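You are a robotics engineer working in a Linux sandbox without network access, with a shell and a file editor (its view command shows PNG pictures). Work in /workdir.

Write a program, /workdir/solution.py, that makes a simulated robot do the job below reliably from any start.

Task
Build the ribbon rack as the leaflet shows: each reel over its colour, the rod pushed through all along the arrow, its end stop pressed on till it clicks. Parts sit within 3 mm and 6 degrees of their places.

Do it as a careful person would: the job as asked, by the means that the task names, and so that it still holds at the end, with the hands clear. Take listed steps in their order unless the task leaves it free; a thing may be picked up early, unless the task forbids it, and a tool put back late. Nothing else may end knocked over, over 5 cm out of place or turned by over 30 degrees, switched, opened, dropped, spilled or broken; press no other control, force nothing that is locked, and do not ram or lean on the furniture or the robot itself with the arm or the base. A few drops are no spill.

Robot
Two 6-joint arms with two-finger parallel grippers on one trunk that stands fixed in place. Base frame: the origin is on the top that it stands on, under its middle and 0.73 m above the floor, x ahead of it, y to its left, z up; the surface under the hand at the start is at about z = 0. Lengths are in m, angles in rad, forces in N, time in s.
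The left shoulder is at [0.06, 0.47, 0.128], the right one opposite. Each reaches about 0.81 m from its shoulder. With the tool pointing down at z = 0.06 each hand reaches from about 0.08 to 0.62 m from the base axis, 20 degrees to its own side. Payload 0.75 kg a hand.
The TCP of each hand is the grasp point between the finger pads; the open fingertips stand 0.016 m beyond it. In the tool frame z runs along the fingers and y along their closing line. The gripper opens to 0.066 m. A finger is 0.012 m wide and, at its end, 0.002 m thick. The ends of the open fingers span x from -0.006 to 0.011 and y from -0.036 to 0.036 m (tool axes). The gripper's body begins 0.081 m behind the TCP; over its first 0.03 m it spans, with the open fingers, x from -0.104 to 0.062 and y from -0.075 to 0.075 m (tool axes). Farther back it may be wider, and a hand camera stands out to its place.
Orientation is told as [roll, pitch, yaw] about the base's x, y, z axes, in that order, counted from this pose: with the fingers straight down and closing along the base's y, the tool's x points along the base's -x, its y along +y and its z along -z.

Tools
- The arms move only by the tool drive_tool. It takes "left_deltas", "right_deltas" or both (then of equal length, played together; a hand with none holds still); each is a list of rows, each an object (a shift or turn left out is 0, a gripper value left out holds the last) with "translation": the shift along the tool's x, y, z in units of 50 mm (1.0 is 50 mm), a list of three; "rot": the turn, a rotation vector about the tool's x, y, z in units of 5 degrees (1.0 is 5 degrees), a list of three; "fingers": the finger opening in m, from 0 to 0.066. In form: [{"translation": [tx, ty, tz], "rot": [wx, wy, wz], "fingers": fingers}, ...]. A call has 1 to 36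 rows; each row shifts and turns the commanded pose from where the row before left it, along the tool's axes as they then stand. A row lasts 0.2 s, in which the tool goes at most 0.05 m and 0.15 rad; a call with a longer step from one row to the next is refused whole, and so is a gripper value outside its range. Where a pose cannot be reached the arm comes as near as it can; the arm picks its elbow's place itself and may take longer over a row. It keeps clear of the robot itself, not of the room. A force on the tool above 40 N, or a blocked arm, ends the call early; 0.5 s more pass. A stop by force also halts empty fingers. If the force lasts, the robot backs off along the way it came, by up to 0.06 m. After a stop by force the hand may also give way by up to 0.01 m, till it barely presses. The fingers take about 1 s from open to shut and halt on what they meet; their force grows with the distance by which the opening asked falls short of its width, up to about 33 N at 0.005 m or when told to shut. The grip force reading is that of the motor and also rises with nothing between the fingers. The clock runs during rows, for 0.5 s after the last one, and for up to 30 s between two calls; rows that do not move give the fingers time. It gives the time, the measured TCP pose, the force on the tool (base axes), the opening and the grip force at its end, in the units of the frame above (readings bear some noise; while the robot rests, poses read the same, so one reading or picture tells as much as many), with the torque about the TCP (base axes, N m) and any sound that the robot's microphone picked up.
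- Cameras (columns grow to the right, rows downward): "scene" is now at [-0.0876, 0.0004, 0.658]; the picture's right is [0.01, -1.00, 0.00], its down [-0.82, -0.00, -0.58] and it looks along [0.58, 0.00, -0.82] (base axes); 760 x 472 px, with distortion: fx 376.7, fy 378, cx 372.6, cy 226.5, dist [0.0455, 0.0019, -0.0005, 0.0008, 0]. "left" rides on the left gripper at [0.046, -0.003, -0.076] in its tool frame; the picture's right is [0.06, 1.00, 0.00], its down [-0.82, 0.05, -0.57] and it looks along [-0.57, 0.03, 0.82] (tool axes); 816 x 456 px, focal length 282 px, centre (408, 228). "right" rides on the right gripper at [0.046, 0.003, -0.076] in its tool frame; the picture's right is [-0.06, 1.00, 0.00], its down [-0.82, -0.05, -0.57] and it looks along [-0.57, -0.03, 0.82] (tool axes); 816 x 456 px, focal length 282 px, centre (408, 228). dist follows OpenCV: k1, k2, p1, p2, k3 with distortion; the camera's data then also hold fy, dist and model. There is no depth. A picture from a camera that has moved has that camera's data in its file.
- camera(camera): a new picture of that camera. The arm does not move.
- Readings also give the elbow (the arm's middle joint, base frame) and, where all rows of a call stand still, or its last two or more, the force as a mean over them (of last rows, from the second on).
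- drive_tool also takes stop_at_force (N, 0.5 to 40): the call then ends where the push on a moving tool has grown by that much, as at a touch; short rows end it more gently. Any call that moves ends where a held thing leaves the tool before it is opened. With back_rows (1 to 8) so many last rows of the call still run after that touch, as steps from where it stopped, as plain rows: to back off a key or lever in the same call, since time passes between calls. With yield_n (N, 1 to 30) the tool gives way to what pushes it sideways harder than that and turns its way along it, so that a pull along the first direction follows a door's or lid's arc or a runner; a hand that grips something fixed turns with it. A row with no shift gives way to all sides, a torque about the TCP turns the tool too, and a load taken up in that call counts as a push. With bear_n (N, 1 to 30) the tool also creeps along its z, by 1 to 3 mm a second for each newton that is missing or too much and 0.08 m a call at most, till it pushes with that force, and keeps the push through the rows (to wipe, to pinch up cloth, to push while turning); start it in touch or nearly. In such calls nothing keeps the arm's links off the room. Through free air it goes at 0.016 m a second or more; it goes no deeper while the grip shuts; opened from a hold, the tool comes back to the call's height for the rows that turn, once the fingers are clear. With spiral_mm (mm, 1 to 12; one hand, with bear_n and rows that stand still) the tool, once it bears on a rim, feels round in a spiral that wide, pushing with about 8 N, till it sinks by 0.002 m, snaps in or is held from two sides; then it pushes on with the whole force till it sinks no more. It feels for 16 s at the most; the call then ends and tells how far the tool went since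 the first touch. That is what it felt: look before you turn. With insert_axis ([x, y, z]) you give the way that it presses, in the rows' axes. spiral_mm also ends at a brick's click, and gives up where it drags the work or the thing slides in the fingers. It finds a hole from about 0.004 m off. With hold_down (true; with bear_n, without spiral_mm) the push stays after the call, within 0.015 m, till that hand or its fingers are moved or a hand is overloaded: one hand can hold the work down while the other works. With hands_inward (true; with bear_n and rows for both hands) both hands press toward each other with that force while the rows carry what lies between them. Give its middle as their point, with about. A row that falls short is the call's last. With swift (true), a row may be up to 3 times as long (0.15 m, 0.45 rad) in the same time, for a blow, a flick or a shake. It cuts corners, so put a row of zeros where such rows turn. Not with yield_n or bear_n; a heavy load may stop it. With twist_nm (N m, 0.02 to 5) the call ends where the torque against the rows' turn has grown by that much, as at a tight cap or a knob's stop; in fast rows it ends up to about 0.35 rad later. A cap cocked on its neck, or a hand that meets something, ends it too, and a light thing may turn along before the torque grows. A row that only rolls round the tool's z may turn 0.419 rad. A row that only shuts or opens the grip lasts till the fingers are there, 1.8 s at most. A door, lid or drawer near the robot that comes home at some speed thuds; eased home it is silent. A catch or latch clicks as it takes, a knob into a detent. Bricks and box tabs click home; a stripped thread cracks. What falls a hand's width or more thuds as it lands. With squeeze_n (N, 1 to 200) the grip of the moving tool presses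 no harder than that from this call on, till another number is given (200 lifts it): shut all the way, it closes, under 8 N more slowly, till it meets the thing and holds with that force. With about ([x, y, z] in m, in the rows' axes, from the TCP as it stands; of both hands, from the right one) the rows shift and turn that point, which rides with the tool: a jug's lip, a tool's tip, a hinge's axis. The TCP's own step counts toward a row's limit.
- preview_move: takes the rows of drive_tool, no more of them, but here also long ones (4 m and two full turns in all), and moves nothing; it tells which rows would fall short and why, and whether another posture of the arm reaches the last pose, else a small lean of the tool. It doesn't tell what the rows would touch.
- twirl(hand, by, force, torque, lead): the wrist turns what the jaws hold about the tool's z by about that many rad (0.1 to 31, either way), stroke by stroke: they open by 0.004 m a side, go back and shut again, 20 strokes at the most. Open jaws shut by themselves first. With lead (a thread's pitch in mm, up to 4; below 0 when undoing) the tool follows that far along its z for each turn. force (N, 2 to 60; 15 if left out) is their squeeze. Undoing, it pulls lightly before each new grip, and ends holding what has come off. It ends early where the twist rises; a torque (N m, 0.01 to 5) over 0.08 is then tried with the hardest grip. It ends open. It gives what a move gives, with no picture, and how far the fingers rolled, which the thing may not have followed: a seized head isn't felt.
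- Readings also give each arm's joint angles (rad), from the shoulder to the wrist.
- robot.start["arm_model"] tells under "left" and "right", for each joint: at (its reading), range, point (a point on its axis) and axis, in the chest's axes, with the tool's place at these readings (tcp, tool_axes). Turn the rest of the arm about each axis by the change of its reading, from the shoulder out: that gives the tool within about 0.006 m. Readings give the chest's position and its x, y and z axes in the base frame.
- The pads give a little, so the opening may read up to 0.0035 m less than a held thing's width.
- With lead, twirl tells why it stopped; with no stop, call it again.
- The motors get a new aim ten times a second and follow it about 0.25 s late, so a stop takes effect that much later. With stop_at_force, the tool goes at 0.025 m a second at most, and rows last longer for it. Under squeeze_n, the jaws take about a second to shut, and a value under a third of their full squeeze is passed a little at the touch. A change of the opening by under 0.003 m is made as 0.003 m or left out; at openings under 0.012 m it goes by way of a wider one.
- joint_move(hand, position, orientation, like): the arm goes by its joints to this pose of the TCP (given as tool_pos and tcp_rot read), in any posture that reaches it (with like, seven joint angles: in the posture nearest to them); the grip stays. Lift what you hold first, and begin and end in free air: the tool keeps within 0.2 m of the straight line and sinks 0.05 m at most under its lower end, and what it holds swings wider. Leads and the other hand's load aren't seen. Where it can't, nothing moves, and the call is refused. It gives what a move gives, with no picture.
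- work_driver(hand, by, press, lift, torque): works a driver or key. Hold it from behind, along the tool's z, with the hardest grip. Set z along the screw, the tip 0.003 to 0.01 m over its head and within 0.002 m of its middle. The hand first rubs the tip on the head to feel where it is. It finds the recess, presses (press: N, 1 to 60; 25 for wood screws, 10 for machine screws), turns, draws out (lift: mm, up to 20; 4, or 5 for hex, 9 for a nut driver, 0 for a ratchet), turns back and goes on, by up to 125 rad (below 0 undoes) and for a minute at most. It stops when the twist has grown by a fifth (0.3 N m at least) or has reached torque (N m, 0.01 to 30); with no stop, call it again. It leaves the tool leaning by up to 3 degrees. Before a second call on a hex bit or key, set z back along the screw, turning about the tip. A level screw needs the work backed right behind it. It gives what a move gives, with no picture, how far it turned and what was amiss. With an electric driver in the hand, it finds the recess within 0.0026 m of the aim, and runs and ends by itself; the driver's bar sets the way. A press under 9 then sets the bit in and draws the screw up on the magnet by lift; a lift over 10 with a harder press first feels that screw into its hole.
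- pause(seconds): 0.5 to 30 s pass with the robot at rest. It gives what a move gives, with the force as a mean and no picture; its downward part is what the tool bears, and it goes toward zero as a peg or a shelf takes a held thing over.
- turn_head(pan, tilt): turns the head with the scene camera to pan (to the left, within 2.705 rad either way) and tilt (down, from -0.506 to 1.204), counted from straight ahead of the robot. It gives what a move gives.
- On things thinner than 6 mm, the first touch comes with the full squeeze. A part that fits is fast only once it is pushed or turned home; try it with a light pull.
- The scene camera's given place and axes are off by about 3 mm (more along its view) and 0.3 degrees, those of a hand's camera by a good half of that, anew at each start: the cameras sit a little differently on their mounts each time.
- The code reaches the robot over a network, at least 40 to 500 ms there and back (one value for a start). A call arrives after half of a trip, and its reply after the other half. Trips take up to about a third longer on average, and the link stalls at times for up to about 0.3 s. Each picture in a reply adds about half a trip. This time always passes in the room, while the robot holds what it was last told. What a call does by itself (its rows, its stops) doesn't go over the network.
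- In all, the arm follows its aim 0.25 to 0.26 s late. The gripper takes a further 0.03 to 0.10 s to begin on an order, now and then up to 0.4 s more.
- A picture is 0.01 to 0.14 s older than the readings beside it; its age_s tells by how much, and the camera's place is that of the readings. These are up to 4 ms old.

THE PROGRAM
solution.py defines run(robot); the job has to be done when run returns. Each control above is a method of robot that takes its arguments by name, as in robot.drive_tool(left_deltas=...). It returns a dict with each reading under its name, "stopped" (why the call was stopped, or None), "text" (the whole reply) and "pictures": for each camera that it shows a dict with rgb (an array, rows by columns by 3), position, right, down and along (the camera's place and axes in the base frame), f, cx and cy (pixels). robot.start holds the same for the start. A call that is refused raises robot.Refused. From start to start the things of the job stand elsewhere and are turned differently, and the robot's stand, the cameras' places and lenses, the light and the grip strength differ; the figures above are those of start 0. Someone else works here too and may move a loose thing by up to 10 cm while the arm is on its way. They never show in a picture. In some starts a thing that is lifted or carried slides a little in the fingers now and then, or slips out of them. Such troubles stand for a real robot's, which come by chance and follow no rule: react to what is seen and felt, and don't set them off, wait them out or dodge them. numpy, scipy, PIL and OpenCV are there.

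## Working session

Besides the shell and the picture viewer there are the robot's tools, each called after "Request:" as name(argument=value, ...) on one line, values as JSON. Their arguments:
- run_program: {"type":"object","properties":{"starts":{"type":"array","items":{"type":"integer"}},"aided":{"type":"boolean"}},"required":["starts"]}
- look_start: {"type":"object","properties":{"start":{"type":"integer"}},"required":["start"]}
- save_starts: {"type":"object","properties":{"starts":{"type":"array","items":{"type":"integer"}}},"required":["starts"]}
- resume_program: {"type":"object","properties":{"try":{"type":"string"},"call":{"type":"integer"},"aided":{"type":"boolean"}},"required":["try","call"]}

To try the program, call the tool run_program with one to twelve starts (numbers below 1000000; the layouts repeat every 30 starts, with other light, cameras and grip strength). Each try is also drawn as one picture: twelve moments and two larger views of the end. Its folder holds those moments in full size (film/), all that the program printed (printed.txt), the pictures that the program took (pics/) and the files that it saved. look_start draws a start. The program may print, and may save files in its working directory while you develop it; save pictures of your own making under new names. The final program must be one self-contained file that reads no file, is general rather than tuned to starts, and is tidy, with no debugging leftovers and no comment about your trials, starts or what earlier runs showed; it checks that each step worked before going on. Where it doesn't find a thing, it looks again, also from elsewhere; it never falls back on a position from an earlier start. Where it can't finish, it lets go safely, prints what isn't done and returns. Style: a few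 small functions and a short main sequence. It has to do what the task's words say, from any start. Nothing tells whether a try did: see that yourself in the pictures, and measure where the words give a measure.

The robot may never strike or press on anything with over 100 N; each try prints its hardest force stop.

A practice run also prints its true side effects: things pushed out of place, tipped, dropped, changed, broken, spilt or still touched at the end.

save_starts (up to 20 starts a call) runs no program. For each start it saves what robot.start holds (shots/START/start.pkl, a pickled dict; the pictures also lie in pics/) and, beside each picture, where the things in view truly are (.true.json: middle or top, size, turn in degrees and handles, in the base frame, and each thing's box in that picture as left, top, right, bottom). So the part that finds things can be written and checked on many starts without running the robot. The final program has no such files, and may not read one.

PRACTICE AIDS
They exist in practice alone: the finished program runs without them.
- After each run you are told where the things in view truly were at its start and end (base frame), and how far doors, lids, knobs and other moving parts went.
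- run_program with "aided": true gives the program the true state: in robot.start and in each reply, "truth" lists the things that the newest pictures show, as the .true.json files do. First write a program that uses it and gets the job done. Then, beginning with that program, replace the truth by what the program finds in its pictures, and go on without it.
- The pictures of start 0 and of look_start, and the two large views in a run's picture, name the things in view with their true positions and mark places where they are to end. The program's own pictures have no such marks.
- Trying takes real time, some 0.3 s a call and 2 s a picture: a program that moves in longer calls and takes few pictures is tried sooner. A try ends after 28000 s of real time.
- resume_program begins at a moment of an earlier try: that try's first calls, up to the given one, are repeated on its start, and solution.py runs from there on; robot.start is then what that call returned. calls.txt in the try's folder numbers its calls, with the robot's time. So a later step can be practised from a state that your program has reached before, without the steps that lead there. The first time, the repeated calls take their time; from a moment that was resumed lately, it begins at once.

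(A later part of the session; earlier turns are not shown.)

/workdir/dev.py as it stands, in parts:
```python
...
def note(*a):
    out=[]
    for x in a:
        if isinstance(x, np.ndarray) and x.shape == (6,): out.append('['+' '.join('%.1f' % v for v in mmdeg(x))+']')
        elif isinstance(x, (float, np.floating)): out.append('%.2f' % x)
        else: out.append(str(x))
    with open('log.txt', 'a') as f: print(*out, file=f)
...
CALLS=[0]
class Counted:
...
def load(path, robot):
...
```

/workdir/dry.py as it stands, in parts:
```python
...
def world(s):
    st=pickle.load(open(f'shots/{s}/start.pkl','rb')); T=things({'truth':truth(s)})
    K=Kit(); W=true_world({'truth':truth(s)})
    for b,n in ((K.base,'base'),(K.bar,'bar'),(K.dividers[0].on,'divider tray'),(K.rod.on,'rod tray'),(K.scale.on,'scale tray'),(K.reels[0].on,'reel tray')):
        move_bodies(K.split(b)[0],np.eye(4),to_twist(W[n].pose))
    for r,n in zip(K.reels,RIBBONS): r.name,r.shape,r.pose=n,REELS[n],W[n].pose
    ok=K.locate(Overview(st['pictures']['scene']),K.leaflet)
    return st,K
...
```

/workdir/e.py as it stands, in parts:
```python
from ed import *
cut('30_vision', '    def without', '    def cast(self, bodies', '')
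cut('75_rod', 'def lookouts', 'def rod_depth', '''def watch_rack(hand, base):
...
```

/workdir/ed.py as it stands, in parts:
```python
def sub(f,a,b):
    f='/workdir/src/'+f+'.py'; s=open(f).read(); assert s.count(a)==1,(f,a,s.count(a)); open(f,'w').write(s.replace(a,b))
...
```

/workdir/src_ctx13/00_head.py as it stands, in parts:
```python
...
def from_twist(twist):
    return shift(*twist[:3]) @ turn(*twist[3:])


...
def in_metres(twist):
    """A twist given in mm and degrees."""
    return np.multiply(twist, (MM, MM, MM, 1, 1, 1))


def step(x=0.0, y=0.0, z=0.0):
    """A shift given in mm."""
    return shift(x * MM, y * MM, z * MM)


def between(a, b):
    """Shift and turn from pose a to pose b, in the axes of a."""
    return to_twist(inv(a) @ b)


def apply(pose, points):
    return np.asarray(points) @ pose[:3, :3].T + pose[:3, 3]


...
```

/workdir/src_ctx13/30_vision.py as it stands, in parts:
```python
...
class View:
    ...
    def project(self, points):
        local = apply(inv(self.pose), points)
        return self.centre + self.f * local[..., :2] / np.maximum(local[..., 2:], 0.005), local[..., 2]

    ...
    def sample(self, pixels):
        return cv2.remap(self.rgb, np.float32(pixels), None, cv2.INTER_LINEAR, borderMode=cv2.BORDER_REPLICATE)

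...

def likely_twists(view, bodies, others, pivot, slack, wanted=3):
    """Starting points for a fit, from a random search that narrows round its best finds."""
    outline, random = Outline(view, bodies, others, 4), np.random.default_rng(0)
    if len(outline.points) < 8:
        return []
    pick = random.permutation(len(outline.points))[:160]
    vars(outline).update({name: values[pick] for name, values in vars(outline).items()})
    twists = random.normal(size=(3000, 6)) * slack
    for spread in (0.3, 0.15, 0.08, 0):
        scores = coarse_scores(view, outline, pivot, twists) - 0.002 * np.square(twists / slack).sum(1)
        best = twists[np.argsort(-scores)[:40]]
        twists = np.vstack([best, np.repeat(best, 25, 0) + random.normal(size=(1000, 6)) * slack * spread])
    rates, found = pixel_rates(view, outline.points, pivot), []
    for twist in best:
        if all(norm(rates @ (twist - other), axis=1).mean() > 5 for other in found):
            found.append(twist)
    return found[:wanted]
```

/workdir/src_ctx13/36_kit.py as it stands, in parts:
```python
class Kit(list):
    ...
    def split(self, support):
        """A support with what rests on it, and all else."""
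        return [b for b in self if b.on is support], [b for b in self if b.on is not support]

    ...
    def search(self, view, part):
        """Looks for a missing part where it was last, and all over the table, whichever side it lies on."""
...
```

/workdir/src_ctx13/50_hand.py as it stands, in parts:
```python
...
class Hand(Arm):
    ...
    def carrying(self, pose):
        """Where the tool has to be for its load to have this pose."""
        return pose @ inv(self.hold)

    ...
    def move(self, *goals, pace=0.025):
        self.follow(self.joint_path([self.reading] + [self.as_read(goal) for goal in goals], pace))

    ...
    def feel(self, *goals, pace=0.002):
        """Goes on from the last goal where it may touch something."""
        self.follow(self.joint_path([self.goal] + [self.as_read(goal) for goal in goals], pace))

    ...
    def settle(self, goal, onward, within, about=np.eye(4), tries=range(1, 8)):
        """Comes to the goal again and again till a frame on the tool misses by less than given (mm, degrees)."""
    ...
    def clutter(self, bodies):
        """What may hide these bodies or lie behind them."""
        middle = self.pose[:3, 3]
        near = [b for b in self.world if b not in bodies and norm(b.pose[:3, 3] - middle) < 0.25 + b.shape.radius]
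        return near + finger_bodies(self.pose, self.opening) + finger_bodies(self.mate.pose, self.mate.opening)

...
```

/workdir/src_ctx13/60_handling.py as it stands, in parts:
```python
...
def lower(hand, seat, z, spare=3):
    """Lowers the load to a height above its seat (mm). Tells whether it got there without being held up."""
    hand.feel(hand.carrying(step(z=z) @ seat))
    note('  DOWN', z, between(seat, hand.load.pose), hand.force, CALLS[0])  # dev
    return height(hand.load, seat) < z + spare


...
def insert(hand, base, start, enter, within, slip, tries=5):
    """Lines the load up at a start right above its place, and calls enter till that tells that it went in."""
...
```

```bash
cd /workdir && for r in 149 130 131; do echo == $r; python3 tq.py 068_start$r divider | sed -n '/SAVED divider 6 after/,$p' | cut -c1-135 | head -22; done; echo; python3 tq.py 068_start129 rod | grep -v TRIAL | cut -c1-140 | head -60
```

```text
== 149
SAVED divider 6 after call 267 time 553.60
 WAY left 1.70 9 0.00 46 [-75.0, 3.0, 131.0, -1.0, 70.0, -2.0] [-49.0, 40.0, 76.0, -22.0, 46.0, -128.0] 
  DOWN -7 [-1.6 -1.5 -0.1 0.0 0.7 0.4] [ 3.1 -4.1 11.4] 288    T(-79 -42 53) yaw 0 tilt 2
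  THEN resting [-2.5 -2.5 0.0 0.0 0.1 0.4] 289    T(-79 -42 53) yaw 0 tilt 2
 START divider 0 [0.6 -0.6 0.6 -0.1 -0.2 0.2] 296    T(-102 19 63) yaw 0 tilt 3
  DOWN 7 [-2.2 0.4 10.5 0.1 0.3 -0.1] [ 2.5 -2.7  6.9] 297    T(-99 17 51) yaw 0 tilt 2
  DOWN 7 [-2.6 -1.5 10.0 -0.3 0.5 0.1] [ 10.8 -12.8  -4.1] 298    T(-99 17 50) yaw 0 tilt 2
  DOWN 7 [-2.4 2.5 8.0 0.1 0.5 0.0] [-6.5  5.6  1.2] 299    T(-99 17 48) yaw 0 tilt 2
  DOWN 0.50 [-2.4 1.8 1.5 -0.0 0.2 0.0] [ 0.8 -1.4  4.4] 300    T(-19 18 41) yaw 0 tilt 0
 SEATED divider False [0.0 0.0 0.0 -0.0 -0.0 0.0] 0.00 305    T(-19 18 41) yaw 0 tilt 0
TROUBLE divider 6 the divider does not sit right 
SAVED divider 6 trouble1 after call 305 time 624.90
 WAY left 16.00 0.00 0.00 12 [-61.0, 46.0, 65.0, 20.0, 61.0, -72.0] [-61.0, 46.0, 65.0, 20.0, 61.0, -72.0] 
  DOWN -7 [1.8 1.4 -0.2 0.7 0.1 -0.4] [-0.1 -3.  14.4] 334    T(-79 -29 53) yaw 0 tilt 0
  THEN resting [1.3 2.5 0.0 0.0 0.2 -0.2] 335    T(-79 -29 53) yaw 0 tilt 0
 START divider 0 [-0.6 -0.7 -2.7 -0.3 0.3 0.3] 342    T(-100 18 60) yaw 0 tilt 0
  DOWN 7 [0.8 0.2 10.4 0.3 0.2 -0.2] [ 1.1 -1.3  7.7] 343    T(-99 18 51) yaw 0 tilt 1
  DOWN 7 [0.8 -2.2 10.0 0.0 0.2 -0.5] [-4.8  3.7  8.6] 344    T(-99 17 51) yaw 0 tilt 1
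  DOWN 7 [0.8 1.9 10.4 0.2 0.1 -0.5] [  7.3 -13.4  -2. ] 345    T(-99 17 51) yaw 0 tilt 1
  DOWN 7 [-1.8 -0.1 5.1 -0.1 0.2 -0.2] [-4.9  8.   1.5] 346    T(-100 18 46) yaw 0 tilt 1
  DOWN 0.50 [-1.3 -0.4 1.0 -0.1 0.4 0.1] [-1.5  1.6  3.6] 347    T(-19 18 41) yaw 0 tilt 0
 SEATED divider True [0.3 0.5 -0.5 -0.0 0.2 -0.1] 0.59 352    T(-19 18 41) yaw 0 tilt 0
== 130
SAVED divider 6 after call 195 time 355.00
 WAY left -4.07 9 0.00 46 [-73.0, 3.0, 132.0, 5.0, 70.0, 9.0] [-39.0, 44.0, 71.0, -28.0, 61.0, -94.0] 
  DOWN -7 [-2.1 -0.3 -1.7 0.1 0.6 0.5] [ 1.2  1.4 14.8] 216    T(-76 -45 53) yaw 1 tilt 0
  THEN resting [-3.8 0.4 0.0 0.0 0.2 0.3] 217    T(-76 -45 53) yaw 1 tilt 0
 START divider 0 [0.0 -0.1 1.0 -0.1 0.1 -0.1] 230    T(-100 17 64) yaw 0 tilt 0
  DOWN 7 [0.1 -0.9 10.6 -0.1 0.4 0.0] [ 4.4 -1.1 10.1] 231    T(-100 18 51) yaw 0 tilt 0
  DOWN 7 [0.4 -2.0 9.6 -0.1 0.2 0.1] [11.2 -8.3 -2.5] 232    T(-101 17 50) yaw 0 tilt 0
  DOWN 0.50 [0.5 -1.8 2.2 -0.1 0.2 0.1] [ 2.3 -0.3  3.8] 233    T(-101 17 43) yaw 0 tilt 0
 SEATED divider False [-0.0 0.0 0.0 -0.0 -0.0 0.0] 0.00 238    T(19 18 41) yaw 1 tilt 0
TROUBLE divider 6 the divider does not sit right 
SAVED divider 6 trouble1 after call 238 time 428.50
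 WAY left 16.00 0.00 0.00 12 [-51.0, 37.0, 80.0, 13.0, 46.0, -37.0] [-51.0, 37.0, 80.0, 13.0, 46.0, -37.0] 
  DOWN -7 [1.2 -0.1 -1.1 0.2 -0.3 -0.4] [-4.4  5.  11.2] 267    T(-79 -30 53) yaw -1 tilt 0
  THEN resting [1.4 1.0 0.0 0.0 -0.0 -0.3] 268    T(-79 -30 53) yaw -1 tilt 0
 START divider 0 [0.2 -0.3 -0.3 -0.0 -0.1 0.1] 279    T(-99 19 62) yaw 0 tilt 0
  DOWN 7 [0.2 0.3 10.2 0.0 -0.0 -0.2] [-0.4 -0.3 11.9] 280    T(-100 19 51) yaw 0 tilt 0
  DOWN 7 [0.3 -1.7 10.3 -0.1 -0.0 -0.1] [-11.7  14.2   8.4] 281    T(-100 19 51) yaw 0 tilt 0
  DOWN 7 [-0.2 1.8 9.4 0.2 -0.0 0.1] [ 9.  -9.3 -2.6] 282    T(-100 19 50) yaw 0 tilt 0
  DOWN 0.50 [-0.3 1.6 3.4 0.4 0.1 -0.1] [ 2.1 -1.2  4.8] 283    T(-100 19 44) yaw 0 tilt 0
 SEATED divider True [0.5 0.9 -0.9 0.1 0.3 -0.3] 1.10 288    T(20 18 41) yaw 0 tilt 0
== 131
SAVED divider 6 after call 295 time 617.00
 WAY left -1.11 9 0.00 46 [-51.0, 4.0, 131.0, 5.0, 70.0, 8.0] [-40.0, 47.0, 64.0, -25.0, 57.0, -113.0] 
  DOWN -7 [-0.7 0.5 0.2 -0.5 0.5 -0.0] [-8.1  7.7 11.7] 316    T(-80 -46 53) yaw 0 tilt 0
  THEN resting [-0.4 -0.1 -0.0 0.0 -0.0 0.1] 317    T(-80 -46 53) yaw 0 tilt 0
 START divider 0 [-0.4 0.5 0.2 -0.2 -0.1 0.2] 324    T(-100 16 63) yaw 1 tilt 0
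  DOWN 7 [-2.2 0.5 11.6 -0.0 0.5 -0.3] [2.  0.2 9.4] 325    T(-98 16 53) yaw 0 tilt 0
  DOWN 7 [-1.8 -1.0 11.7 -0.2 0.6 -0.1] [ 12.7 -10.5  -1.1] 326    T(-99 16 53) yaw 0 tilt 0
  DOWN 7 [-0.3 0.8 6.7 -0.3 -0.1 -0.1] [-8.9  7.1  0.6] 327    T(-100 18 48) yaw 0 tilt 1
  DOWN 0.50 [-0.6 0.5 0.7 0.3 0.1 -0.1] [-0.2 -0.1  3.5] 328    T(20 17 41) yaw 0 tilt 0
 SEATED divider False [0.0 0.0 0.0 0.0 0.0 0.0] 0.00 333    T(20 17 41) yaw 0 tilt 0
TROUBLE divider 6 the divider does not sit right 
SAVED divider 6 trouble1 after call 333 time 688.40
 WAY left 16.00 0.00 0.00 12 [-52.0, 47.0, 62.0, 17.0, 57.0, -54.0] [-52.0, 47.0, 62.0, 17.0, 57.0, -54.0] 
  DOWN -7 [2.3 1.2 -0.3 0.6 -0.2 -0.6] [-0.2 -1.7 15.3] 362    T(-77 -30 53) yaw -1 tilt 0
  THEN resting [2.9 2.1 0.0 -0.0 0.0 -0.4] 363    T(-77 -30 53) yaw -1 tilt 0
 START divider 0 [-0.2 0.3 0.6 0.4 0.0 0.1] 370    T(-99 18 63) yaw 0 tilt 1
  DOWN 7 [-0.4 0.5 6.6 0.1 0.2 -0.1] [ 3.7 -2.4  4. ] 371    T(-99 18 47) yaw 0 tilt 1
  DOWN 0.50 [-0.6 0.5 0.5 0.1 0.2 0.0] [ 0.8 -1.7  3.6] 372    T(20 17 41) yaw 0 tilt 0
 SEATED divider True [0.4 0.5 -1.0 -0.0 0.3 -0.3] 1.03 377    T(20 17 41) yaw 0 tilt 0

SAVED threading the rod after call 514 time 863.40
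 WAY right 5.70 7.37 0.00 9.80 [-11.0, 21.0, 125.0, 21.0, 81.0, -102.0] [11.0, 6.0, 120.0, 34.0, 48.0, -89.0] 
 ALONG [-45.3 -0.6 -6.5 0.2 1.3 -0.1] [277.1  18.4  52.2] 539    T(273 18 48) yaw 89 tilt 91
 ALONG [-28.7 3.8 -17.9 0.1 1.8 0.3] [260.5  14.9  42. ] 541    T(259 15 39) yaw 88 tilt 91
 ALONG [-10.1 0.6 -4.1 -0.3 1.1 -0.1] [241.9  17.1  54.2] 553    T(242 18 50) yaw -90 tilt 90
 ALONG [-10.7 0.8 -10.9 0.1 1.7 -0.0] [242.4  17.1  48.7] 555    T(243 18 46) yaw 89 tilt 91
 START rod 0 [-9.4 0.8 0.1 0.1 1.3 -0.0] 559    T(241 19 56) yaw 89 tilt 91
 PUSH 4.00 0.52 [-226.0 1.0 3.7 0.1 1.3 0.2] [-7.2 -2.2  0.4] 561    T(228 19 56) yaw 89 tilt 91
 PUSH 10.00 -0.15 [-220.3 0.7 3.5 0.0 1.5 0.1] [-6.  -3.5  0.6] 563    T(223 19 56) yaw -90 tilt 90
 PUSH 16.00 0.22 [-214.1 1.1 2.6 0.1 1.5 0.2] [-6.  -3.2 -1.1] 565    T(216 18 56) yaw -89 tilt 90
 PUSH 32.95 -0.17 [-196.4 -0.1 0.7 -0.4 2.6 0.2] [-6.9 -3.6  1.1] 567    T(199 20 55) yaw -89 tilt 90
 PUSH 50.95 0.03 [-179.2 0.6 -0.4 -0.2 2.6 0.1] [-7.  -3.8  0.7] 569    T(182 19 55) yaw -88 tilt 89
 PUSH 68.95 0.01 [-161.7 0.9 -0.7 -0.2 2.7 0.1] [-6.3 -4.7  0. ] 571    T(165 20 55) yaw -88 tilt 89
 PUSH 86.95 -0.03 [-143.5 1.1 -0.8 -0.1 2.3 0.1] [-7.1 -5.   1.1] 573    T(146 19 55) yaw -87 tilt 88
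 PUSH 104.95 3.03 [-139.5 -2.0 -4.5 -0.5 3.2 -0.1] [-11.1 -14.7   4.5] 575    T(143 22 54) yaw -82 tilt 86
 PUSH 74.50 -0.01 [-154.0 1.4 0.1 -0.1 2.3 -0.1] [ 7.   4.1 -4.6] 577    T(157 20 55) yaw -88 tilt 89
 PUSH 93.02 0.09 [-136.9 1.1 -0.3 -0.1 2.5 -0.0] [-6.1 -5.8  1. ] 579    T(140 20 55) yaw -87 tilt 89
 PUSH 111.02 4.12 [-134.0 -1.7 -4.8 -0.6 3.5 -0.2] [-11.5 -16.1   4.3] 581    T(139 21 54) yaw -82 tilt 86
 PUSH 79.99 0.06 [-148.6 1.5 -1.2 -0.2 2.4 0.1] [ 8.9  5.4 -4.6] 583    T(153 20 55) yaw -87 tilt 88
 PUSH 98.44 -0.30 [-134.1 0.2 -1.5 -0.5 2.9 0.4] [-9.  -8.5  3.5] 585    T(139 20 55) yaw -86 tilt 88
 PUSH 116.44 8.35 [-132.8 -0.8 -4.6 -0.7 3.5 -0.6] [-11.3 -14.3   3.6] 587    T(139 20 54) yaw -83 tilt 86
 PUSH 81.23 0.06 [-147.4 1.3 -1.3 -0.2 2.7 0.1] [ 9.8  5.1 -4.5] 589    T(153 20 55) yaw -88 tilt 89
 PUSH 99.56 0.02 [-132.7 0.1 -2.2 -0.8 3.2 0.6] [-11.  -10.3   3.5] 591    T(139 20 55) yaw -86 tilt 88
 PUSH 117.56 9.48 [-132.0 -0.3 -4.1 -0.8 3.8 -0.7] [-11.6 -13.2   2.9] 593    T(138 21 55) yaw -84 tilt 87
 PUSH 81.96 0.01 [-146.2 1.9 -2.1 -0.3 3.1 0.0] [ 8.3  5.7 -3.6] 595    T(152 19 55) yaw -88 tilt 89
 PUSH 100.77 -0.04 [-134.4 -0.2 -3.2 -0.8 3.6 0.4] [-12.3 -11.9   4.3] 597    T(140 21 55) yaw -85 tilt 88
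 PUSH 118.77 9.85 [-133.8 -0.7 -5.1 -1.0 4.1 -0.8] [-10.6 -15.8   3.3] 599    T(140 21 54) yaw -84 tilt 87
 PUSH 80.25 -0.02 [-148.6 2.1 -2.9 -0.1 3.4 0.0] [ 9.1  5.6 -5.7] 601    T(155 20 55) yaw -87 tilt 88
TROUBLE threading the rod the rod does not go through 
SAVED threading the rod trouble1 after call 603 time 995.90
 ALONG [-46.8 -0.3 3.4 0.2 -1.6 0.3] [278.6  18.9  55.8] 618    T(281 22 53) yaw -86 tilt 88
 ALONG [-28.9 0.5 -16.4 -0.1 1.6 0.3] [260.6  18.3  43.1] 620    T(264 21 41) yaw 89 tilt 91
 ALONG [-7.2 0.6 -10.4 0.0 1.0 0.4] [239.   18.3  47.7] 633    T(244 20 48) yaw -90 tilt 91
 ALONG [-11.2 -0.3 -11.7 -0.2 1.7 0.0] [243.   18.3  48. ] 635    T(248 20 48) yaw 88 tilt 92
 START rod 0 [-9.4 0.6 0.9 0.1 1.2 0.2] 639    T(246 20 59) yaw 88 tilt 91
 PUSH 4.00 -0.11 [-224.9 0.8 2.0 -0.3 1.6 0.4] [-7.3 -3.1 -0.6] 641    T(233 20 58) yaw 88 tilt 92
 PUSH 10.00 -0.00 [-218.8 0.9 2.2 -0.4 1.6 0.5] [-7.  -3.8 -0.1] 643    T(227 19 58) yaw 88 tilt 92
 PUSH 16.00 0.04 [-213.0 -0.2 2.0 -0.5 1.9 0.4] [-7.1 -3.1  0.7] 645    T(220 20 59) yaw 88 tilt 91
 PUSH 33.96 0.01 [-194.1 0.6 0.9 -0.5 2.5 0.3] [-7.2 -3.8 -0.7] 647    T(202 20 58) yaw 89 tilt 91
 PUSH 51.96 -0.11 [-176.9 0.1 -0.4 -0.4 2.6 0.2] [-3.9 -2.2  0.6] 649    T(184 20 58) yaw -90 tilt 91
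 PUSH 69.96 -0.03 [-158.7 1.0 -0.6 -0.3 2.5 0.4] [-7.5 -4.5  0.3] 651    T(167 19 57) yaw -90 tilt 91
 PUSH 87.96 0.00 [-141.1 1.0 -1.0 -0.4 2.5 0.3] [-6.8 -5.1  0.8] 653    T(149 20 57) yaw -90 tilt 90
 PUSH 105.96 0.03 [-123.1 1.0 -1.0 -0.4 2.4 0.2] [-8.1 -5.3 -0.6] 655    T(131 19 57) yaw -90 tilt 90
 PUSH 123.96 -0.09 [-106.0 0.6 -1.0 -0.4 2.4 0.6] [-8.2 -5.2 -0.5] 657    T(114 20 57) yaw -90 tilt 90
 PUSH 135.00 0.13 [-94.5 1.1 -1.1 -0.3 2.2 0.2] [-9.3 -6.4 -1.1] 659    T(102 19 56) yaw -90 tilt 90
SAVED pushing the rod home after call 663 time 1089.90
 WAY right 16.00 0.00 0.00 21.60 [23.0, 20.0, 106.0, 38.0, 44.0, -85.0] [35.0, 29.0, 93.0, 34.0, 42.0, -70.0] 
 PUSH 147.36 0.27 [-83.5 -0.8 -0.9 -0.4 1.9 0.4] [-7.9 -5.8 -0.8] 682    T(88 19 57) yaw -90 tilt 91
 PUSH 165.36 0.20 [-66.3 0.1 -1.0 -0.1 2.3 0.1] [-7.7 -5.4  0.5] 684    T(71 19 57) yaw 89 tilt 91
 PUSH 183.36 -0.10 [-47.9 1.2 -2.5 -0.1 2.5 0.2] [-8.  -4.5  0. ] 686    T(52 18 57) yaw -90 tilt 90
 PUSH 201.36 -0.32 [-30.6 0.2 -1.9 0.0 2.4 0.2] [-8.  -7.3  0.2] 688    T(36 19 57) yaw -90 tilt 91
 PUSH 219.36 0.03 [-12.3 0.6 -2.2 0.0 2.2 0.2] [-5.9 -5.1  1.4] 690    T(18 19 57) yaw -90 tilt 90
 PUSH 224.36 -0.11 [-7.9 0.9 -2.3 -0.1 1.9 0.2] [-7.3 -6.2  0.6] 692    T(13 18 57) yaw -90 tilt 90
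 PUSH 229.36 0.09 [-2.1 0.7 -2.2 -0.1 1.9 0.2] [-7.7 -6.6 -0.6] 694    T(8 18 57) yaw -90 tilt 90
 PUSH 234.36 0.05 [3.0 0.3 -2.2 -0.1 1.9 0.1] [-9.2 -7.8 -0.9] 696    T(2 19 57) yaw -90 tilt 90
 PUSH 239.36 0.07 [5.8 0.4 -2.3 -0.1 2.0 0.3] [-12.7 -11.    0.3] 698    T(-1 19 57) yaw -90 tilt 90
 PUSH 244.36 0.11 [7.0 -0.1 -2.9 -0.1 2.3 0.3] [-15.2 -16.    4.3] 700    T(-2 19 57) yaw -89 tilt 90
 PUSH 249.36 2.66 [7.4 -1.1 -2.8 -0.4 2.4 -0.1] [-14.4 -16.6   4. ] 702    T(-1 19 57) yaw -90 tilt 90
```

```bash
cd /workdir && for r in runs/06[58]_*; do awk -v r=$(basename $r) '/ PUSH /{d=$2+0; if (d<225 && d>17 && ($3>1.7)) s=s" "int(d)":"$3} END{if (s) print r, s}' $r/log.txt; done; echo; python3 - <<'E'
import glob,re,collections
C=collections.Counter()
for f in sorted(glob.glob('/workdir/runs/06[58]_*/log.txt')):
    t=open(f).read()
    for m in re.finditer(r' START divider (\d).*?\n(.*?) INSERT (ok|failed)',t,re.S):
        C[(m.group(3),len(re.findall('DOWN 7',m.group(2))))]+=1
print(sorted(C.items()))
for f in sorted(glob.glob('/workdir/runs/06[58]_*/log.txt')):
    t=open(f).read()
    o=[]
    for m in re.finditer(r' START guide bar (\d).*?\n(.*?) INSERT (ok|failed)',t,re.S):
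        o.append(m.group(3)+' '+' '.join(x for x in re.findall(r'DOWN \S+ \[\S+ \S+ (\S+)',m.group(2)))+' '+' '.join(re.findall(r'SPIRAL (\[.*?\])',m.group(2))))
    w=re.findall(r'SAVED guide bar after.*?WAY (\S+ \S+ \S+)',t,re.S)
    print(f.split('/')[-2],w,o)
E
ls runs/068_start149/*seated.jpg | sed -n 6p;  ls runs/068_start130/*seated.jpg | sed -n 6p;  ls runs/068_start131/*seated.jpg | sed -n 6p
python3 mont.py $(ls runs/068_start149/*seated.jpg | sed -n 6p) $(ls runs/068_start130/*seated.jpg | sed -n 6p) $(ls runs/068_start131/*seated.jpg | sed -n 6p) -c 3 -s 0.6 -o v/a.png
```

```text
068_start129  104:3.03 111:4.12 116:8.35 117:9.48 118:9.85
068_start143  105:2.48 110:3.92 134:9.85

[(('failed', 5), 19), (('ok', 1), 96), (('ok', 2), 18), (('ok', 3), 12), (('ok', 4), 5), (('ok', 5), 2)]
065_start48 ['right 14.75 1.25'] ['ok 8.7 2.5 ']
065_start49 [] []
065_start50 ['right 13.02 1.25'] ['ok 8.3 3.2 ']
065_start51 ['right 14.75 1.25'] ['failed 9.0 4.9 [-1.4 -1.  -3.3]', 'ok 8.8 7.7 [-0.8 -1.4 -8. ]']
065_start52 ['right 5.58 10.42'] ['ok 10.1 2.1 ']
065_start53 ['right 14.75 1.25'] ['ok 8.3 3.6 ']
065_start54 [] []
065_start55 ['right 14.35 0.00'] ['ok 17.0 [ -4.6  -3.7 -14.3]']
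065_start56 ['right 14.75 1.25'] ['ok 8.8 6.2 [ 0.2 -1.1 -5.6]']
065_start57 ['right 14.75 1.25'] ['ok 9.6 4.4 [ 0.  -0.1 -4.2]']
065_start58 ['right 14.75 1.25'] ['ok 14.6 [-1.2 -1.3 -7.5]']
065_start59 [] []
068_start126 ['right 14.75 1.25'] ['ok 10.6 3.8 ']
068_start129 ['right 14.75 1.25'] ['ok 10.8 2.5 ']
068_start130 ['right 13.50 2.50'] ['ok 14.1 [-1.3  0.  -7.3]']
068_start131 ['right 14.75 1.25'] ['failed 9.6 4.4 [-0.4 -1.9 -3.8]', 'ok 10.7 5.1 [-0.2  0.3 -1.7]']
068_start132 ['right 14.75 1.25'] ['ok 15.9 [ 0.9  3.8 -9.4]']
068_start133 ['right 14.75 1.25'] ['ok 9.6 3.5 ']
068_start134 [] []
068_start139 [] []
068_start141 ['right 14.75 1.25'] ['ok 12.2 [-4.4  1.5 -7.9]']
068_start143 ['right 14.75 1.25'] ['ok 9.8 6.1 [-0.6  0.  -4.6]']
068_start144 ['right 14.75 1.25'] ['ok 9.7 4.0 ']
068_start149 ['right 14.75 1.25'] ['ok 8.8 1.6 ']
runs/068_start149/d029_seated.jpg
runs/068_start130/d024_seated.jpg
runs/068_start131/d030_seated.jpg
```

View /workdir/v/a.png

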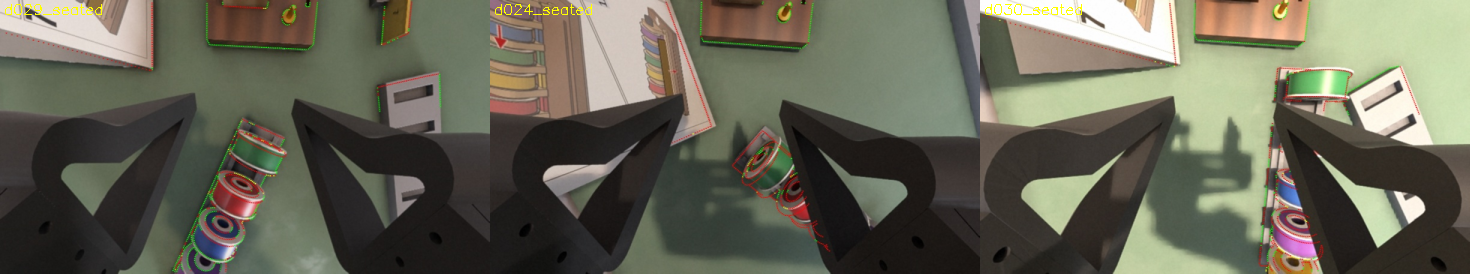

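```bash
cd /workdir && cat res.py ed.py && cat > solution.py <<'E'
import sys; sys.path.insert(0,'/workdir')
from dev import *
def run(robot):
    robot = Counted(robot)
    kit, hands = load('/workdir/runs/068_start134/divider_2_trouble1.state', robot)
    hand = hands[1]; seat = hand.way.put_as; part = hand.load
    def up():
        hand.feel(step(z=14) @ hand.pose, pace=0.004)
        hand.move(hand.carrying(step(z=26) @ seat), pace=0.008)
        hand.settle(hand.carrying(step(z=22) @ seat), hand.carrying(step(z=12) @ seat), (0.6, 0.7, 2.5, 1, 1, 0.5), hand.hold)
    for name, seq in (('yaw+', [(0,0,0,0,0,1.5)]), ('yaw-', [(0,0,0,0,0,-1.5)]), ('lean+', [(0,0,0,0,2,0)]), ('lean-', [(0,0,0,0,-2,0)]),
                      ('roll+', [(0,0,0,2,0,0)]), ('roll-', [(0,0,0,-2,0,0)]), ('press', [(0,0,-5,0,0,0)])):
        up(); note('==', name)
        if lower(hand, seat, 7): note('went at once'); continue
        for t in seq:
            note(name, lower(hand, seat @ from_twist(in_metres(t)), 7))
    print(open('log.txt').read().replace('     back','#').replace('     forth','#').count('#'))
    for l in open('log.txt'):
        if 'DOWN' in l or l[:1] not in ' ': print(l, end='')
E
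```

```text
"""res.py run:state:i:j ... -> solution.py that resumes whichever state fits the start's time"""
import sys, re
T=[]
for a in sys.argv[1:]:
    run,state,i,j=a.split(':')
    l=[x for x in open(f'/workdir/runs/{run}/log.txt') if x.startswith('SAVED '+state.replace('_',' ')+' after')][0].split()
    T.append((float(l[-1]),f'/workdir/runs/{run}/{state}.state',int(i),int(j))); print(run,state,'call',l[-3])
open('/workdir/solution.py','w').write(f'''import sys; sys.path.insert(0,'/workdir')
from dev import *
def run(robot):
    _, path, i, j = min({T!r}, key=lambda t: abs(t[0]-robot.start['time']))
    robot = Counted(robot)
    kit, hands = load(path, robot)
    for name,*r in steps(kit)[i:j]: persist(robot,hands,kit,name,*r)
    finish(robot, hands); robot.camera(camera='scene')
''')
def sub(f,a,b):
    f='/workdir/src/'+f+'.py'; s=open(f).read(); assert s.count(a)==1,(f,a,s.count(a)); open(f,'w').write(s.replace(a,b))
def cut(f,a,b,new):
    f='/workdir/src/'+f+'.py'; s=open(f).read(); i=s.index(a); j=s.index(b,i) if b else len(s); open(f,'w').write(s[:i]+new+s[j:])
```

Request:
resume_program(try="068_start134", call=161, aided=true)

```text
start 134: the program ran to its end; ended at 511 s after 67 calls; force stops 0; side effects: rr divider4 is still touched; picture: runs/069_start134/film.png
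truly, at the start (base frame, m): rack base middle [0.277, -0.065, 0.021], turned 105.0 degrees; divider middle [0.092, 0.309, 0.037], turned -93.0 degrees; divider middle [0.089, 0.265, 0.037], turned -93.0 degrees; divider middle [0.087, 0.221, 0.037], turned -93.0 degrees; divider middle [0.085, 0.177, 0.037], turned -93.0 degrees; divider middle [0.082, 0.133, 0.037], turned -93.0 degrees; divider middle [0.08, 0.089, 0.037], turned -93.0 degrees; red ribbon reel middle [0.324, 0.235, 0.034], turned -9.0 degrees; yellow ribbon reel middle [0.349, 0.398, 0.034], turned -9.0 degrees; green ribbon reel middle [0.316, 0.181, 0.034], turned -9.0 degrees; blue ribbon reel middle [0.332, 0.29, 0.034], turned -9.0 degrees; purple ribbon reel middle [0.341, 0.344, 0.034], turned -9.0 degrees; reel rod middle [0.187, -0.406, 0.025], turned 8.0 degrees; guide bar middle [0.371, -0.366, 0.005], turned -80.0 degrees; brass inch scale middle [0.106, -0.058, 0.019], turned -108.0 degrees; black end stop middle [0.238, -0.397, 0.016], turned -172.0 degrees
truly, at the end (base frame, m): rack base middle [0.277, -0.065, 0.021], turned 105.0 degrees; divider middle [0.092, 0.308, 0.037], turned -93.0 degrees; divider middle [0.089, 0.264, 0.037], turned -93.0 degrees; divider middle [0.087, 0.221, 0.037], turned -93.0 degrees; divider middle [0.085, 0.177, 0.037], turned -93.0 degrees; divider middle [0.276, -0.127, 0.05], turned -75.0 degrees; divider middle [0.285, -0.166, 0.041], turned -75.0 degrees; red ribbon reel middle [0.324, 0.235, 0.034], turned -9.0 degrees; yellow ribbon reel middle [0.349, 0.398, 0.034], turned -9.0 degrees; green ribbon reel middle [0.316, 0.181, 0.034], turned -9.0 degrees; blue ribbon reel middle [0.332, 0.29, 0.034], turned -9.0 degrees; purple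 ribbon reel middle [0.341, 0.344, 0.034], turned -9.0 degrees; reel rod middle [0.187, -0.406, 0.025], turned 8.0 degrees; guide bar middle [0.371, -0.366, 0.005], turned -80.0 degrees; brass inch scale middle [0.106, -0.058, 0.019], turned -108.0 degrees; black end stop middle [0.238, -0.397, 0.016], turned -172.0 degrees
42
== yaw+
  DOWN 7 [-0.2 -0.8 10.9 0.1 -0.2 -0.1] [1.9 0.9 9.9] 172
  DOWN 7 [-0.4 -0.8 10.8 0.1 0.1 -0.4] [-5.8 -8.1  7.1] 173
yaw+ False
== yaw-
  DOWN 7 [-0.1 -1.1 10.9 -0.1 -0.2 0.1] [ 2.   0.4 10.7] 182
  DOWN 7 [-0.2 -1.0 10.8 -0.1 -0.3 0.8] [6.5 6.9 6.1] 183
yaw- False
== lean+
  DOWN 7 [-0.3 -0.4 10.9 0.0 -0.2 -0.1] [ 0.1 -1.2 10.1] 192
  DOWN 7 [-0.8 -0.7 10.5 -0.0 0.1 0.1] [ -7.5 -11.3   6.7] 193
lean+ False
== lean-
  DOWN 7 [-1.0 0.0 10.4 0.3 0.0 -0.4] [2.  1.6 9.2] 200
  DOWN 7 [0.0 0.1 9.3 -0.0 0.0 -0.2] [ 6.4  7.6 -0.1] 201
lean- True
== roll+
  DOWN 7 [-0.4 -0.4 9.3 0.3 -0.0 0.1] [0.7 0.1 8.3] 208
went at once
== roll-
  DOWN 7 [-0.6 -0.2 9.1 0.1 0.1 -0.3] [ 0.4 -0.6  6.1] 217
went at once
== press
  DOWN 7 [-0.6 -0.5 9.2 0.2 0.1 -0.1] [1.7 1.  9.2] 228
went at once
```

```bash
cd /workdir && cat > solution.py <<'E'
import sys; sys.path.insert(0,'/workdir')
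from dev import *
def run(robot):
    robot = Counted(robot)
    kit, hands = load('/workdir/runs/068_start134/divider_2_trouble1.state', robot)
    hand = hands[1]; seat = hand.way.put_as; part = hand.load
    def up(aim):
        hand.feel(step(z=14) @ hand.pose, pace=0.004)
        hand.move(hand.carrying(step(z=26) @ aim), pace=0.008)
        hand.settle(hand.carrying(step(z=22) @ aim), hand.carrying(step(z=12) @ aim), (0.6, 0.7, 2.5, 1, 1, 0.4), hand.hold)
        note(' START', between(seat, part.pose), CALLS[0])
    for name, t in (('yaw+', (0,0,0,0,0,1)), ('yaw-', (0,0,0,0,0,-1)), ('roll+', (0,0,0,2,0,0)), ('roll-', (0,0,0,-2,0,0)), ('x+', (1,0,0,0,0,0)), ('x-', (-1,0,0,0,0,0)),
                      ('y+', (0,1,0,0,0,0)), ('y-', (0,-1,0,0,0,0)), ('press', (0,0,0,0,0,0))):
        note('==', name); aim = seat @ from_twist(in_metres(t)); up(aim)
        lower(hand, aim, 6)
        if name == 'press':
            for z in (4, 2, 0, -2): lower(hand, aim, z)
    for l in open('log.txt'):
        if 'DOWN' in l or 'START' in l or l[:1] not in ' ': print(l, end='')
E
```

```text
(no output)
```

Request:
resume_program(try="068_start134", call=161, aided=true)

```text
start 134: the program ran to its end; ended at 521 s after 73 calls; force stops 0; side effects: rr divider4 is still touched; picture: runs/070_start134/film.png
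truly, at the start (base frame, m): rack base middle [0.277, -0.065, 0.021], turned 105.0 degrees; divider middle [0.092, 0.309, 0.037], turned -93.0 degrees; divider middle [0.089, 0.265, 0.037], turned -93.0 degrees; divider middle [0.087, 0.221, 0.037], turned -93.0 degrees; divider middle [0.085, 0.177, 0.037], turned -93.0 degrees; divider middle [0.082, 0.133, 0.037], turned -93.0 degrees; divider middle [0.08, 0.089, 0.037], turned -93.0 degrees; red ribbon reel middle [0.324, 0.235, 0.034], turned -9.0 degrees; yellow ribbon reel middle [0.349, 0.398, 0.034], turned -9.0 degrees; green ribbon reel middle [0.316, 0.181, 0.034], turned -9.0 degrees; blue ribbon reel middle [0.332, 0.29, 0.034], turned -9.0 degrees; purple ribbon reel middle [0.341, 0.344, 0.034], turned -9.0 degrees; reel rod middle [0.187, -0.406, 0.025], turned 8.0 degrees; guide bar middle [0.371, -0.366, 0.005], turned -80.0 degrees; brass inch scale middle [0.106, -0.058, 0.019], turned -108.0 degrees; black end stop middle [0.238, -0.397, 0.016], turned -172.0 degrees
truly, at the end (base frame, m): rack base middle [0.277, -0.065, 0.021], turned 105.0 degrees; divider middle [0.092, 0.308, 0.037], turned -93.0 degrees; divider middle [0.089, 0.264, 0.037], turned -93.0 degrees; divider middle [0.087, 0.221, 0.037], turned -93.0 degrees; divider middle [0.085, 0.177, 0.037], turned -93.0 degrees; divider middle [0.275, -0.126, 0.051], turned -75.0 degrees; divider middle [0.285, -0.166, 0.041], turned -75.0 degrees; red ribbon reel middle [0.324, 0.235, 0.034], turned -9.0 degrees; yellow ribbon reel middle [0.349, 0.398, 0.034], turned -9.0 degrees; green ribbon reel middle [0.316, 0.181, 0.034], turned -9.0 degrees; blue ribbon reel middle [0.332, 0.29, 0.034], turned -9.0 degrees; purple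 ribbon reel middle [0.341, 0.344, 0.034], turned -9.0 degrees; reel rod middle [0.187, -0.406, 0.025], turned 8.0 degrees; guide bar middle [0.371, -0.366, 0.005], turned -80.0 degrees; brass inch scale middle [0.106, -0.058, 0.019], turned -108.0 degrees; black end stop middle [0.238, -0.397, 0.016], turned -172.0 degrees
== yaw+
 START [-0.1 -0.1 21.2 0.2 0.0 1.1] 167
  DOWN 6 [-0.1 -0.5 10.9 0.1 -0.1 0.1] [ 1.1 -1.4 11. ] 168
== yaw-
 START [0.4 0.5 21.5 0.1 -0.1 -1.1] 174
  DOWN 6 [-0.5 -0.9 11.1 0.2 -0.2 -0.0] [ 0.8 -1.5 12.3] 175
== roll+
 START [-0.4 -0.4 22.8 1.9 0.2 -0.2] 181
  DOWN 6 [0.5 0.2 11.4 -0.0 -0.1 -0.3] [ 2.   1.7 13.9] 182
== roll-
 START [0.4 -0.3 23.2 -2.0 -0.1 0.1] 188
  DOWN 6 [-0.5 -0.4 9.3 0.1 -0.2 0.1] [-2.3 -2.7 10.5] 189
== x+
 START [1.4 -0.3 21.5 -0.1 -0.2 0.1] 197
  DOWN 6 [0.0 -2.3 11.3 -0.2 -0.6 -0.2] [-1.1 -2.9  8.8] 198
== x-
 START [-1.5 -0.6 22.1 0.2 -0.1 0.1] 204
  DOWN 6 [0.1 0.8 6.8 0.4 -0.2 -0.3] [0.  1.6 4.1] 205
== y+
 START [0.0 1.3 23.4 -0.0 0.1 -0.1] 211
  DOWN 6 [-0.3 -0.6 10.0 -0.1 -0.2 -0.0] [ 3.   2.8 12.3] 212
== y-
 START [0.4 -0.2 22.5 -0.2 0.2 0.2] 220
  DOWN 6 [0.9 0.2 11.2 0.4 -0.0 0.1] [ 1.3  1.1 13.3] 221
== press
 START [0.4 -0.4 22.6 -0.0 -0.1 0.1] 229
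  DOWN 6 [0.2 -0.0 10.2 0.2 -0.2 -0.2] [ 1.   1.  11.3] 230
  DOWN 4 [0.2 -0.0 10.2 0.2 -0.2 -0.1] [-1.6 -3.2 12.1] 231
  DOWN 2 [0.3 0.1 10.1 0.2 -0.3 -0.1] [ 1.6 -0.2 16.6] 232
  DOWN 0 [0.3 0.1 10.0 0.2 -0.4 -0.1] [ 0.3 -2.5 19.6] 233
  DOWN -2 [0.4 0.1 9.9 0.1 -0.5 -0.1] [-1.5 -3.5 21.7] 234
```

```bash
cd /workdir && python3 tq.py 068_start143 rod | grep -E "PUSH|START|WAY" | cut -c1-140 | head -24; for r in 144 149 133 130 131 141 132 126; do echo $r $(python3 tq.py 068_start$r rod | grep -E "PUSH (8|10|12)[0-9]\." | sed 's/.*T(/(/'); done
```

```text
 WAY right 14.62 1.38 0.00 9.80 [-1.0, 10.0, 130.0, 29.0, 62.0, -113.0] [22.0, 11.0, 116.0, 34.0, 45.0, -87.0] 
 START rod 0 [-9.7 0.4 -0.1 0.4 1.1 0.0] 484    T(239 18 54) yaw 85 tilt 91
 PUSH 4.00 0.14 [-226.4 -0.2 3.0 -0.2 1.4 0.1] [-6.2 -3.3  0. ] 486    T(227 18 55) yaw 85 tilt 91
 PUSH 10.00 -0.16 [-218.7 -0.0 1.9 -0.1 1.9 0.1] [-6.1 -4.2  0. ] 488    T(220 17 55) yaw -88 tilt 90
 PUSH 16.00 -0.12 [-213.6 0.3 1.5 -0.1 1.9 0.2] [-6.5 -4.4  0.8] 490    T(215 18 55) yaw -85 tilt 89
 PUSH 33.38 0.13 [-196.8 0.7 0.6 -0.1 2.6 -0.2] [-5.3 -4.9  0.4] 492    T(198 17 55) yaw -84 tilt 89
 PUSH 51.38 -0.05 [-177.9 0.7 0.7 -0.1 2.7 -0.1] [-6.1 -5.5  1. ] 494    T(180 18 55) yaw -83 tilt 89
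 PUSH 69.38 0.10 [-161.2 -0.1 -0.6 -0.2 2.5 -0.0] [-5.7 -6.3  1.5] 496    T(164 18 54) yaw -77 tilt 88
 PUSH 87.38 -0.05 [-142.7 0.1 -0.2 -0.1 2.5 -0.2] [-5.6 -5.9  0.6] 498    T(145 18 55) yaw -77 tilt 88
 PUSH 105.38 2.48 [-139.7 -4.2 -3.6 -0.2 3.4 -0.8] [ -8.7 -17.    3.2] 500    T(144 22 53) yaw -67 tilt 86
 PUSH 74.27 0.12 [-154.3 1.4 1.1 -0.0 2.4 0.1] [ 6.8  6.  -3.6] 502    T(158 18 55) yaw -85 tilt 89
 PUSH 92.67 -0.02 [-138.4 1.1 0.2 -0.0 2.5 -0.1] [-5.4 -5.6  1.9] 504    T(142 19 55) yaw -82 tilt 88
 PUSH 110.67 3.92 [-134.4 -4.5 -2.3 -0.3 3.3 -0.9] [ -8.3 -15.7   2.4] 506    T(139 20 54) yaw -72 tilt 87
 PUSH 79.62 0.02 [-148.7 2.1 -0.3 -0.1 2.5 0.3] [ 6.9  6.8 -3.6] 508    T(153 17 55) yaw -83 tilt 89
 PUSH 98.31 0.02 [-130.5 0.1 0.9 -0.2 2.7 0.1] [-6.4 -6.5 -0.2] 510    T(135 18 56) yaw -87 tilt 89
 PUSH 116.31 -0.07 [-119.9 -2.2 -1.3 -0.0 3.2 0.0] [-11.8 -16.4   5.6] 512    T(125 20 55) yaw -75 tilt 87
 PUSH 134.31 9.85 [-118.4 -3.9 -2.5 -0.3 3.6 -2.2] [ -8.  -19.    5.6] 514    T(125 19 55) yaw -75 tilt 87
 PUSH 95.62 -0.02 [-131.3 2.3 0.2 -0.1 2.4 0.1] [ 7.7  6.5 -4.2] 516    T(137 15 56) yaw -86 tilt 89
 PUSH 115.71 -0.22 [-114.6 -0.6 -0.2 -0.1 2.9 -0.1] [-7.  -8.5  0.7] 518    T(121 18 56) yaw -83 tilt 89
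 PUSH 133.71 0.06 [-96.7 -1.1 0.1 -0.3 2.9 -0.0] [-7.5 -8.9  5.1] 520    T(103 19 56) yaw -83 tilt 89
 PUSH 135.00 0.01 [-96.2 -1.2 0.2 -0.3 2.9 0.0] [ -9.5 -10.5   3.9] 522    T(103 19 57) yaw -83 tilt 89
 WAY right 16.00 0.00 0.00 21.60 [30.0, 20.0, 106.0, 38.0, 43.0, -85.0] [42.0, 30.0, 92.0, 33.0, 42.0, -69.0] 
 PUSH 147.73 -0.15 [-81.1 -1.9 -0.1 -0.4 2.0 0.1] [-6.3 -6.  -1. ] 545    T(86 19 58) yaw 86 tilt 91
 PUSH 165.73 0.03 [-64.7 -1.4 -0.5 0.1 2.1 -0.2] [-6.  -6.4  1. ] 547    T(70 18 57) yaw 86 tilt 91
144 (145 15 59) yaw 82 tilt 92 (126 16 59) yaw 84 tilt 91 (108 17 59) yaw 82 tilt 92
149 (144 18 58) yaw 88 tilt 91 (130 17 58) yaw 89 tilt 91
133 (144 20 56) yaw -89 tilt 90 (127 20 56) yaw -87 tilt 89 (110 20 56) yaw -86 tilt 89
130 (145 19 55) yaw -78 tilt 88 (133 18 58) yaw 85 tilt 91 (115 19 58) yaw 84 tilt 91
131 (147 17 60) yaw 77 tilt 92 (129 17 59) yaw 81 tilt 92 (111 17 59) yaw 81 tilt 92
141 (146 18 55) yaw 85 tilt 89 (127 18 56) yaw 87 tilt 90 (108 18 56) yaw 88 tilt 90
132 (145 17 64) yaw 33 tilt 95 (127 17 65) yaw 34 tilt 94 (108 18 64) yaw 32 tilt 95
126 (143 19 58) yaw 88 tilt 91 (125 18 58) yaw 89 tilt 91 (109 18 58) yaw 88 tilt 91
```

```bash
cd /workdir && python3 - <<'E'
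from ed import *
# bar holes
sub('30_vision','''def likely_twists(''','''def slide_to_hole(view, bar):
    """Slides the guide bar, whose long edges tell nothing of that, till a hole lies on the clearest dark spot of its top."""
    xs, angles = np.arange(-180, 180, 0.25), np.arange(8) * np.pi / 4
    rings = [np.c_[np.cos(angles), np.sin(angles), np.zeros(8)] * radii + (0, 0, 10) for radii in ((1.5, 2, 0), (6.5, 5, 0))]
    pixels = [view.project(apply(bar.pose, (ring + np.outer(xs, (1, 0, 0))[:, None]) * MM))[0] for ring in rings]
    inner, outer = (np.log(view.sample(ring).mean(2) + 10) for ring in pixels)
    darker = (outer.min(1) - inner.mean(1)) * ((pixels[1] > 0) & (pixels[1] < view.size - 1)).all((1, 2))
    best = abs(xs - xs[darker.argmax()]) < 4
    note('  hole', float(darker.max()), float(xs[darker.argmax()]), float(darker[abs(xs - xs[darker.argmax()]) > 8].max()))  # dev
    if darker.max() < 0.15:
        return False
    x = np.average(xs[best], weights=np.maximum(darker[best] - darker.max() / 2, 0))
    bar.pose = bar.pose @ step(x - np.sign(x) * PEGS[1][0])
    return True


def likely_twists(''')
E
cat > t54.py <<'E'
from dev import *
import dev, re, json, sys
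dev.note=lambda *a: print(*[round(x,2) if isinstance(x,float) else x for x in a], end=' ')
for f in sorted(glob.glob('runs/06[58]_*/square*.view')):
    import __main__
    hand, view = pickle.load(open(f,'rb'))
    if hand.load.name!='guide bar': continue
    view.rgb=np.float32(view.rgb); bar=hand.load; bar.shape=BAR; base=hand.world.base
    c=int(re.search(r'square(\d+)',f).group(1)); run=f.split('/')[1]
    fit(view,[bar],hand.clutter([bar]),bar.pose,in_metres(0.01+0.4*np.array([1,1,0,1,0,1])+2.6*np.eye(6)[0]))
    old=(inv(base.pose)@bar.pose)[0,3]*1000
    print(run,end=' '); slide_to_hole(view,bar); new=(inv(base.pose)@bar.pose)[0,3]*1000
    b=None
    for l in open(f'runs/{run}/truths.jsonl'):
        k,cam,t,T=json.loads(l)
        bb=[x for x in T if x['name']=='rack base']
        if bb: b=bb[0]
        if k==c:
            x=[x for x in T if x['name']=='guide bar'][0]; a=np.radians(b['yaw']); d=np.array(x['centre'])-b['centre']; tx=1000*(d[0]*np.cos(a)+d[1]*np.sin(a)); break
    print('| truth %.1f old err %.1f new err %.1f'%(tx,old-tx,new-tx))
E
python3 t54.py
```

```text
065_start48   hole 1.41 114.5 -0.0 | truth -0.2 old err -1.3 new err -1.5
065_start50   hole 0.99 114.75 0.0 | truth -0.0 old err -1.0 new err -1.2
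065_start51   hole 1.29 114.0 -0.0 | truth -3.8 old err -0.1 new err -0.5
065_start52   hole 0.82 114.75 -0.0 | truth 0.2 old err 0.2 new err 0.4
065_start53   hole 1.32 114.5 -0.0 | truth -0.6 old err -0.5 new err -0.8
065_start55   hole 1.27 115.0 -0.0 | truth -2.5 old err 1.6 new err 1.4
065_start56   hole 1.39 114.25 0.0 | truth -2.1 old err 0.2 new err 0.1
065_start57   hole 0.94 114.75 -0.0 | truth -6.7 old err -0.1 new err -0.3
065_start58   hole 1.5 114.5 -0.0 | truth -1.3 old err -0.7 new err -1.0
068_start126   hole 1.02 114.5 -0.0 | truth 1.7 old err -0.9 new err -1.0
068_start129   hole 1.29 114.25 -0.0 | truth -3.1 old err 0.9 new err 0.6
068_start130   hole 0.94 114.25 0.05 | truth 2.9 old err 0.2 new err 0.8
068_start131   hole 1.27 114.5 0.01 | truth 0.3 old err -1.6 new err -1.6
068_start132   hole 1.44 106.0 0.0 | truth 10.5 old err -8.2 new err 0.0
068_start133   hole 1.11 114.25 -0.0 | truth -1.1 old err -0.6 new err -0.9
068_start141   hole 0.84 166.5 -0.0 | truth 53.2 old err -53.2 new err -1.5
068_start143   hole 1.47 115.0 -0.0 | truth -3.2 old err 0.5 new err 0.5
068_start144   hole 1.73 114.75 -0.0 | truth -0.5 old err -0.3 new err -0.3
068_start149   hole 1.31 114.25 -0.0 | truth 0.4 old err -0.1 new err -0.3
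```

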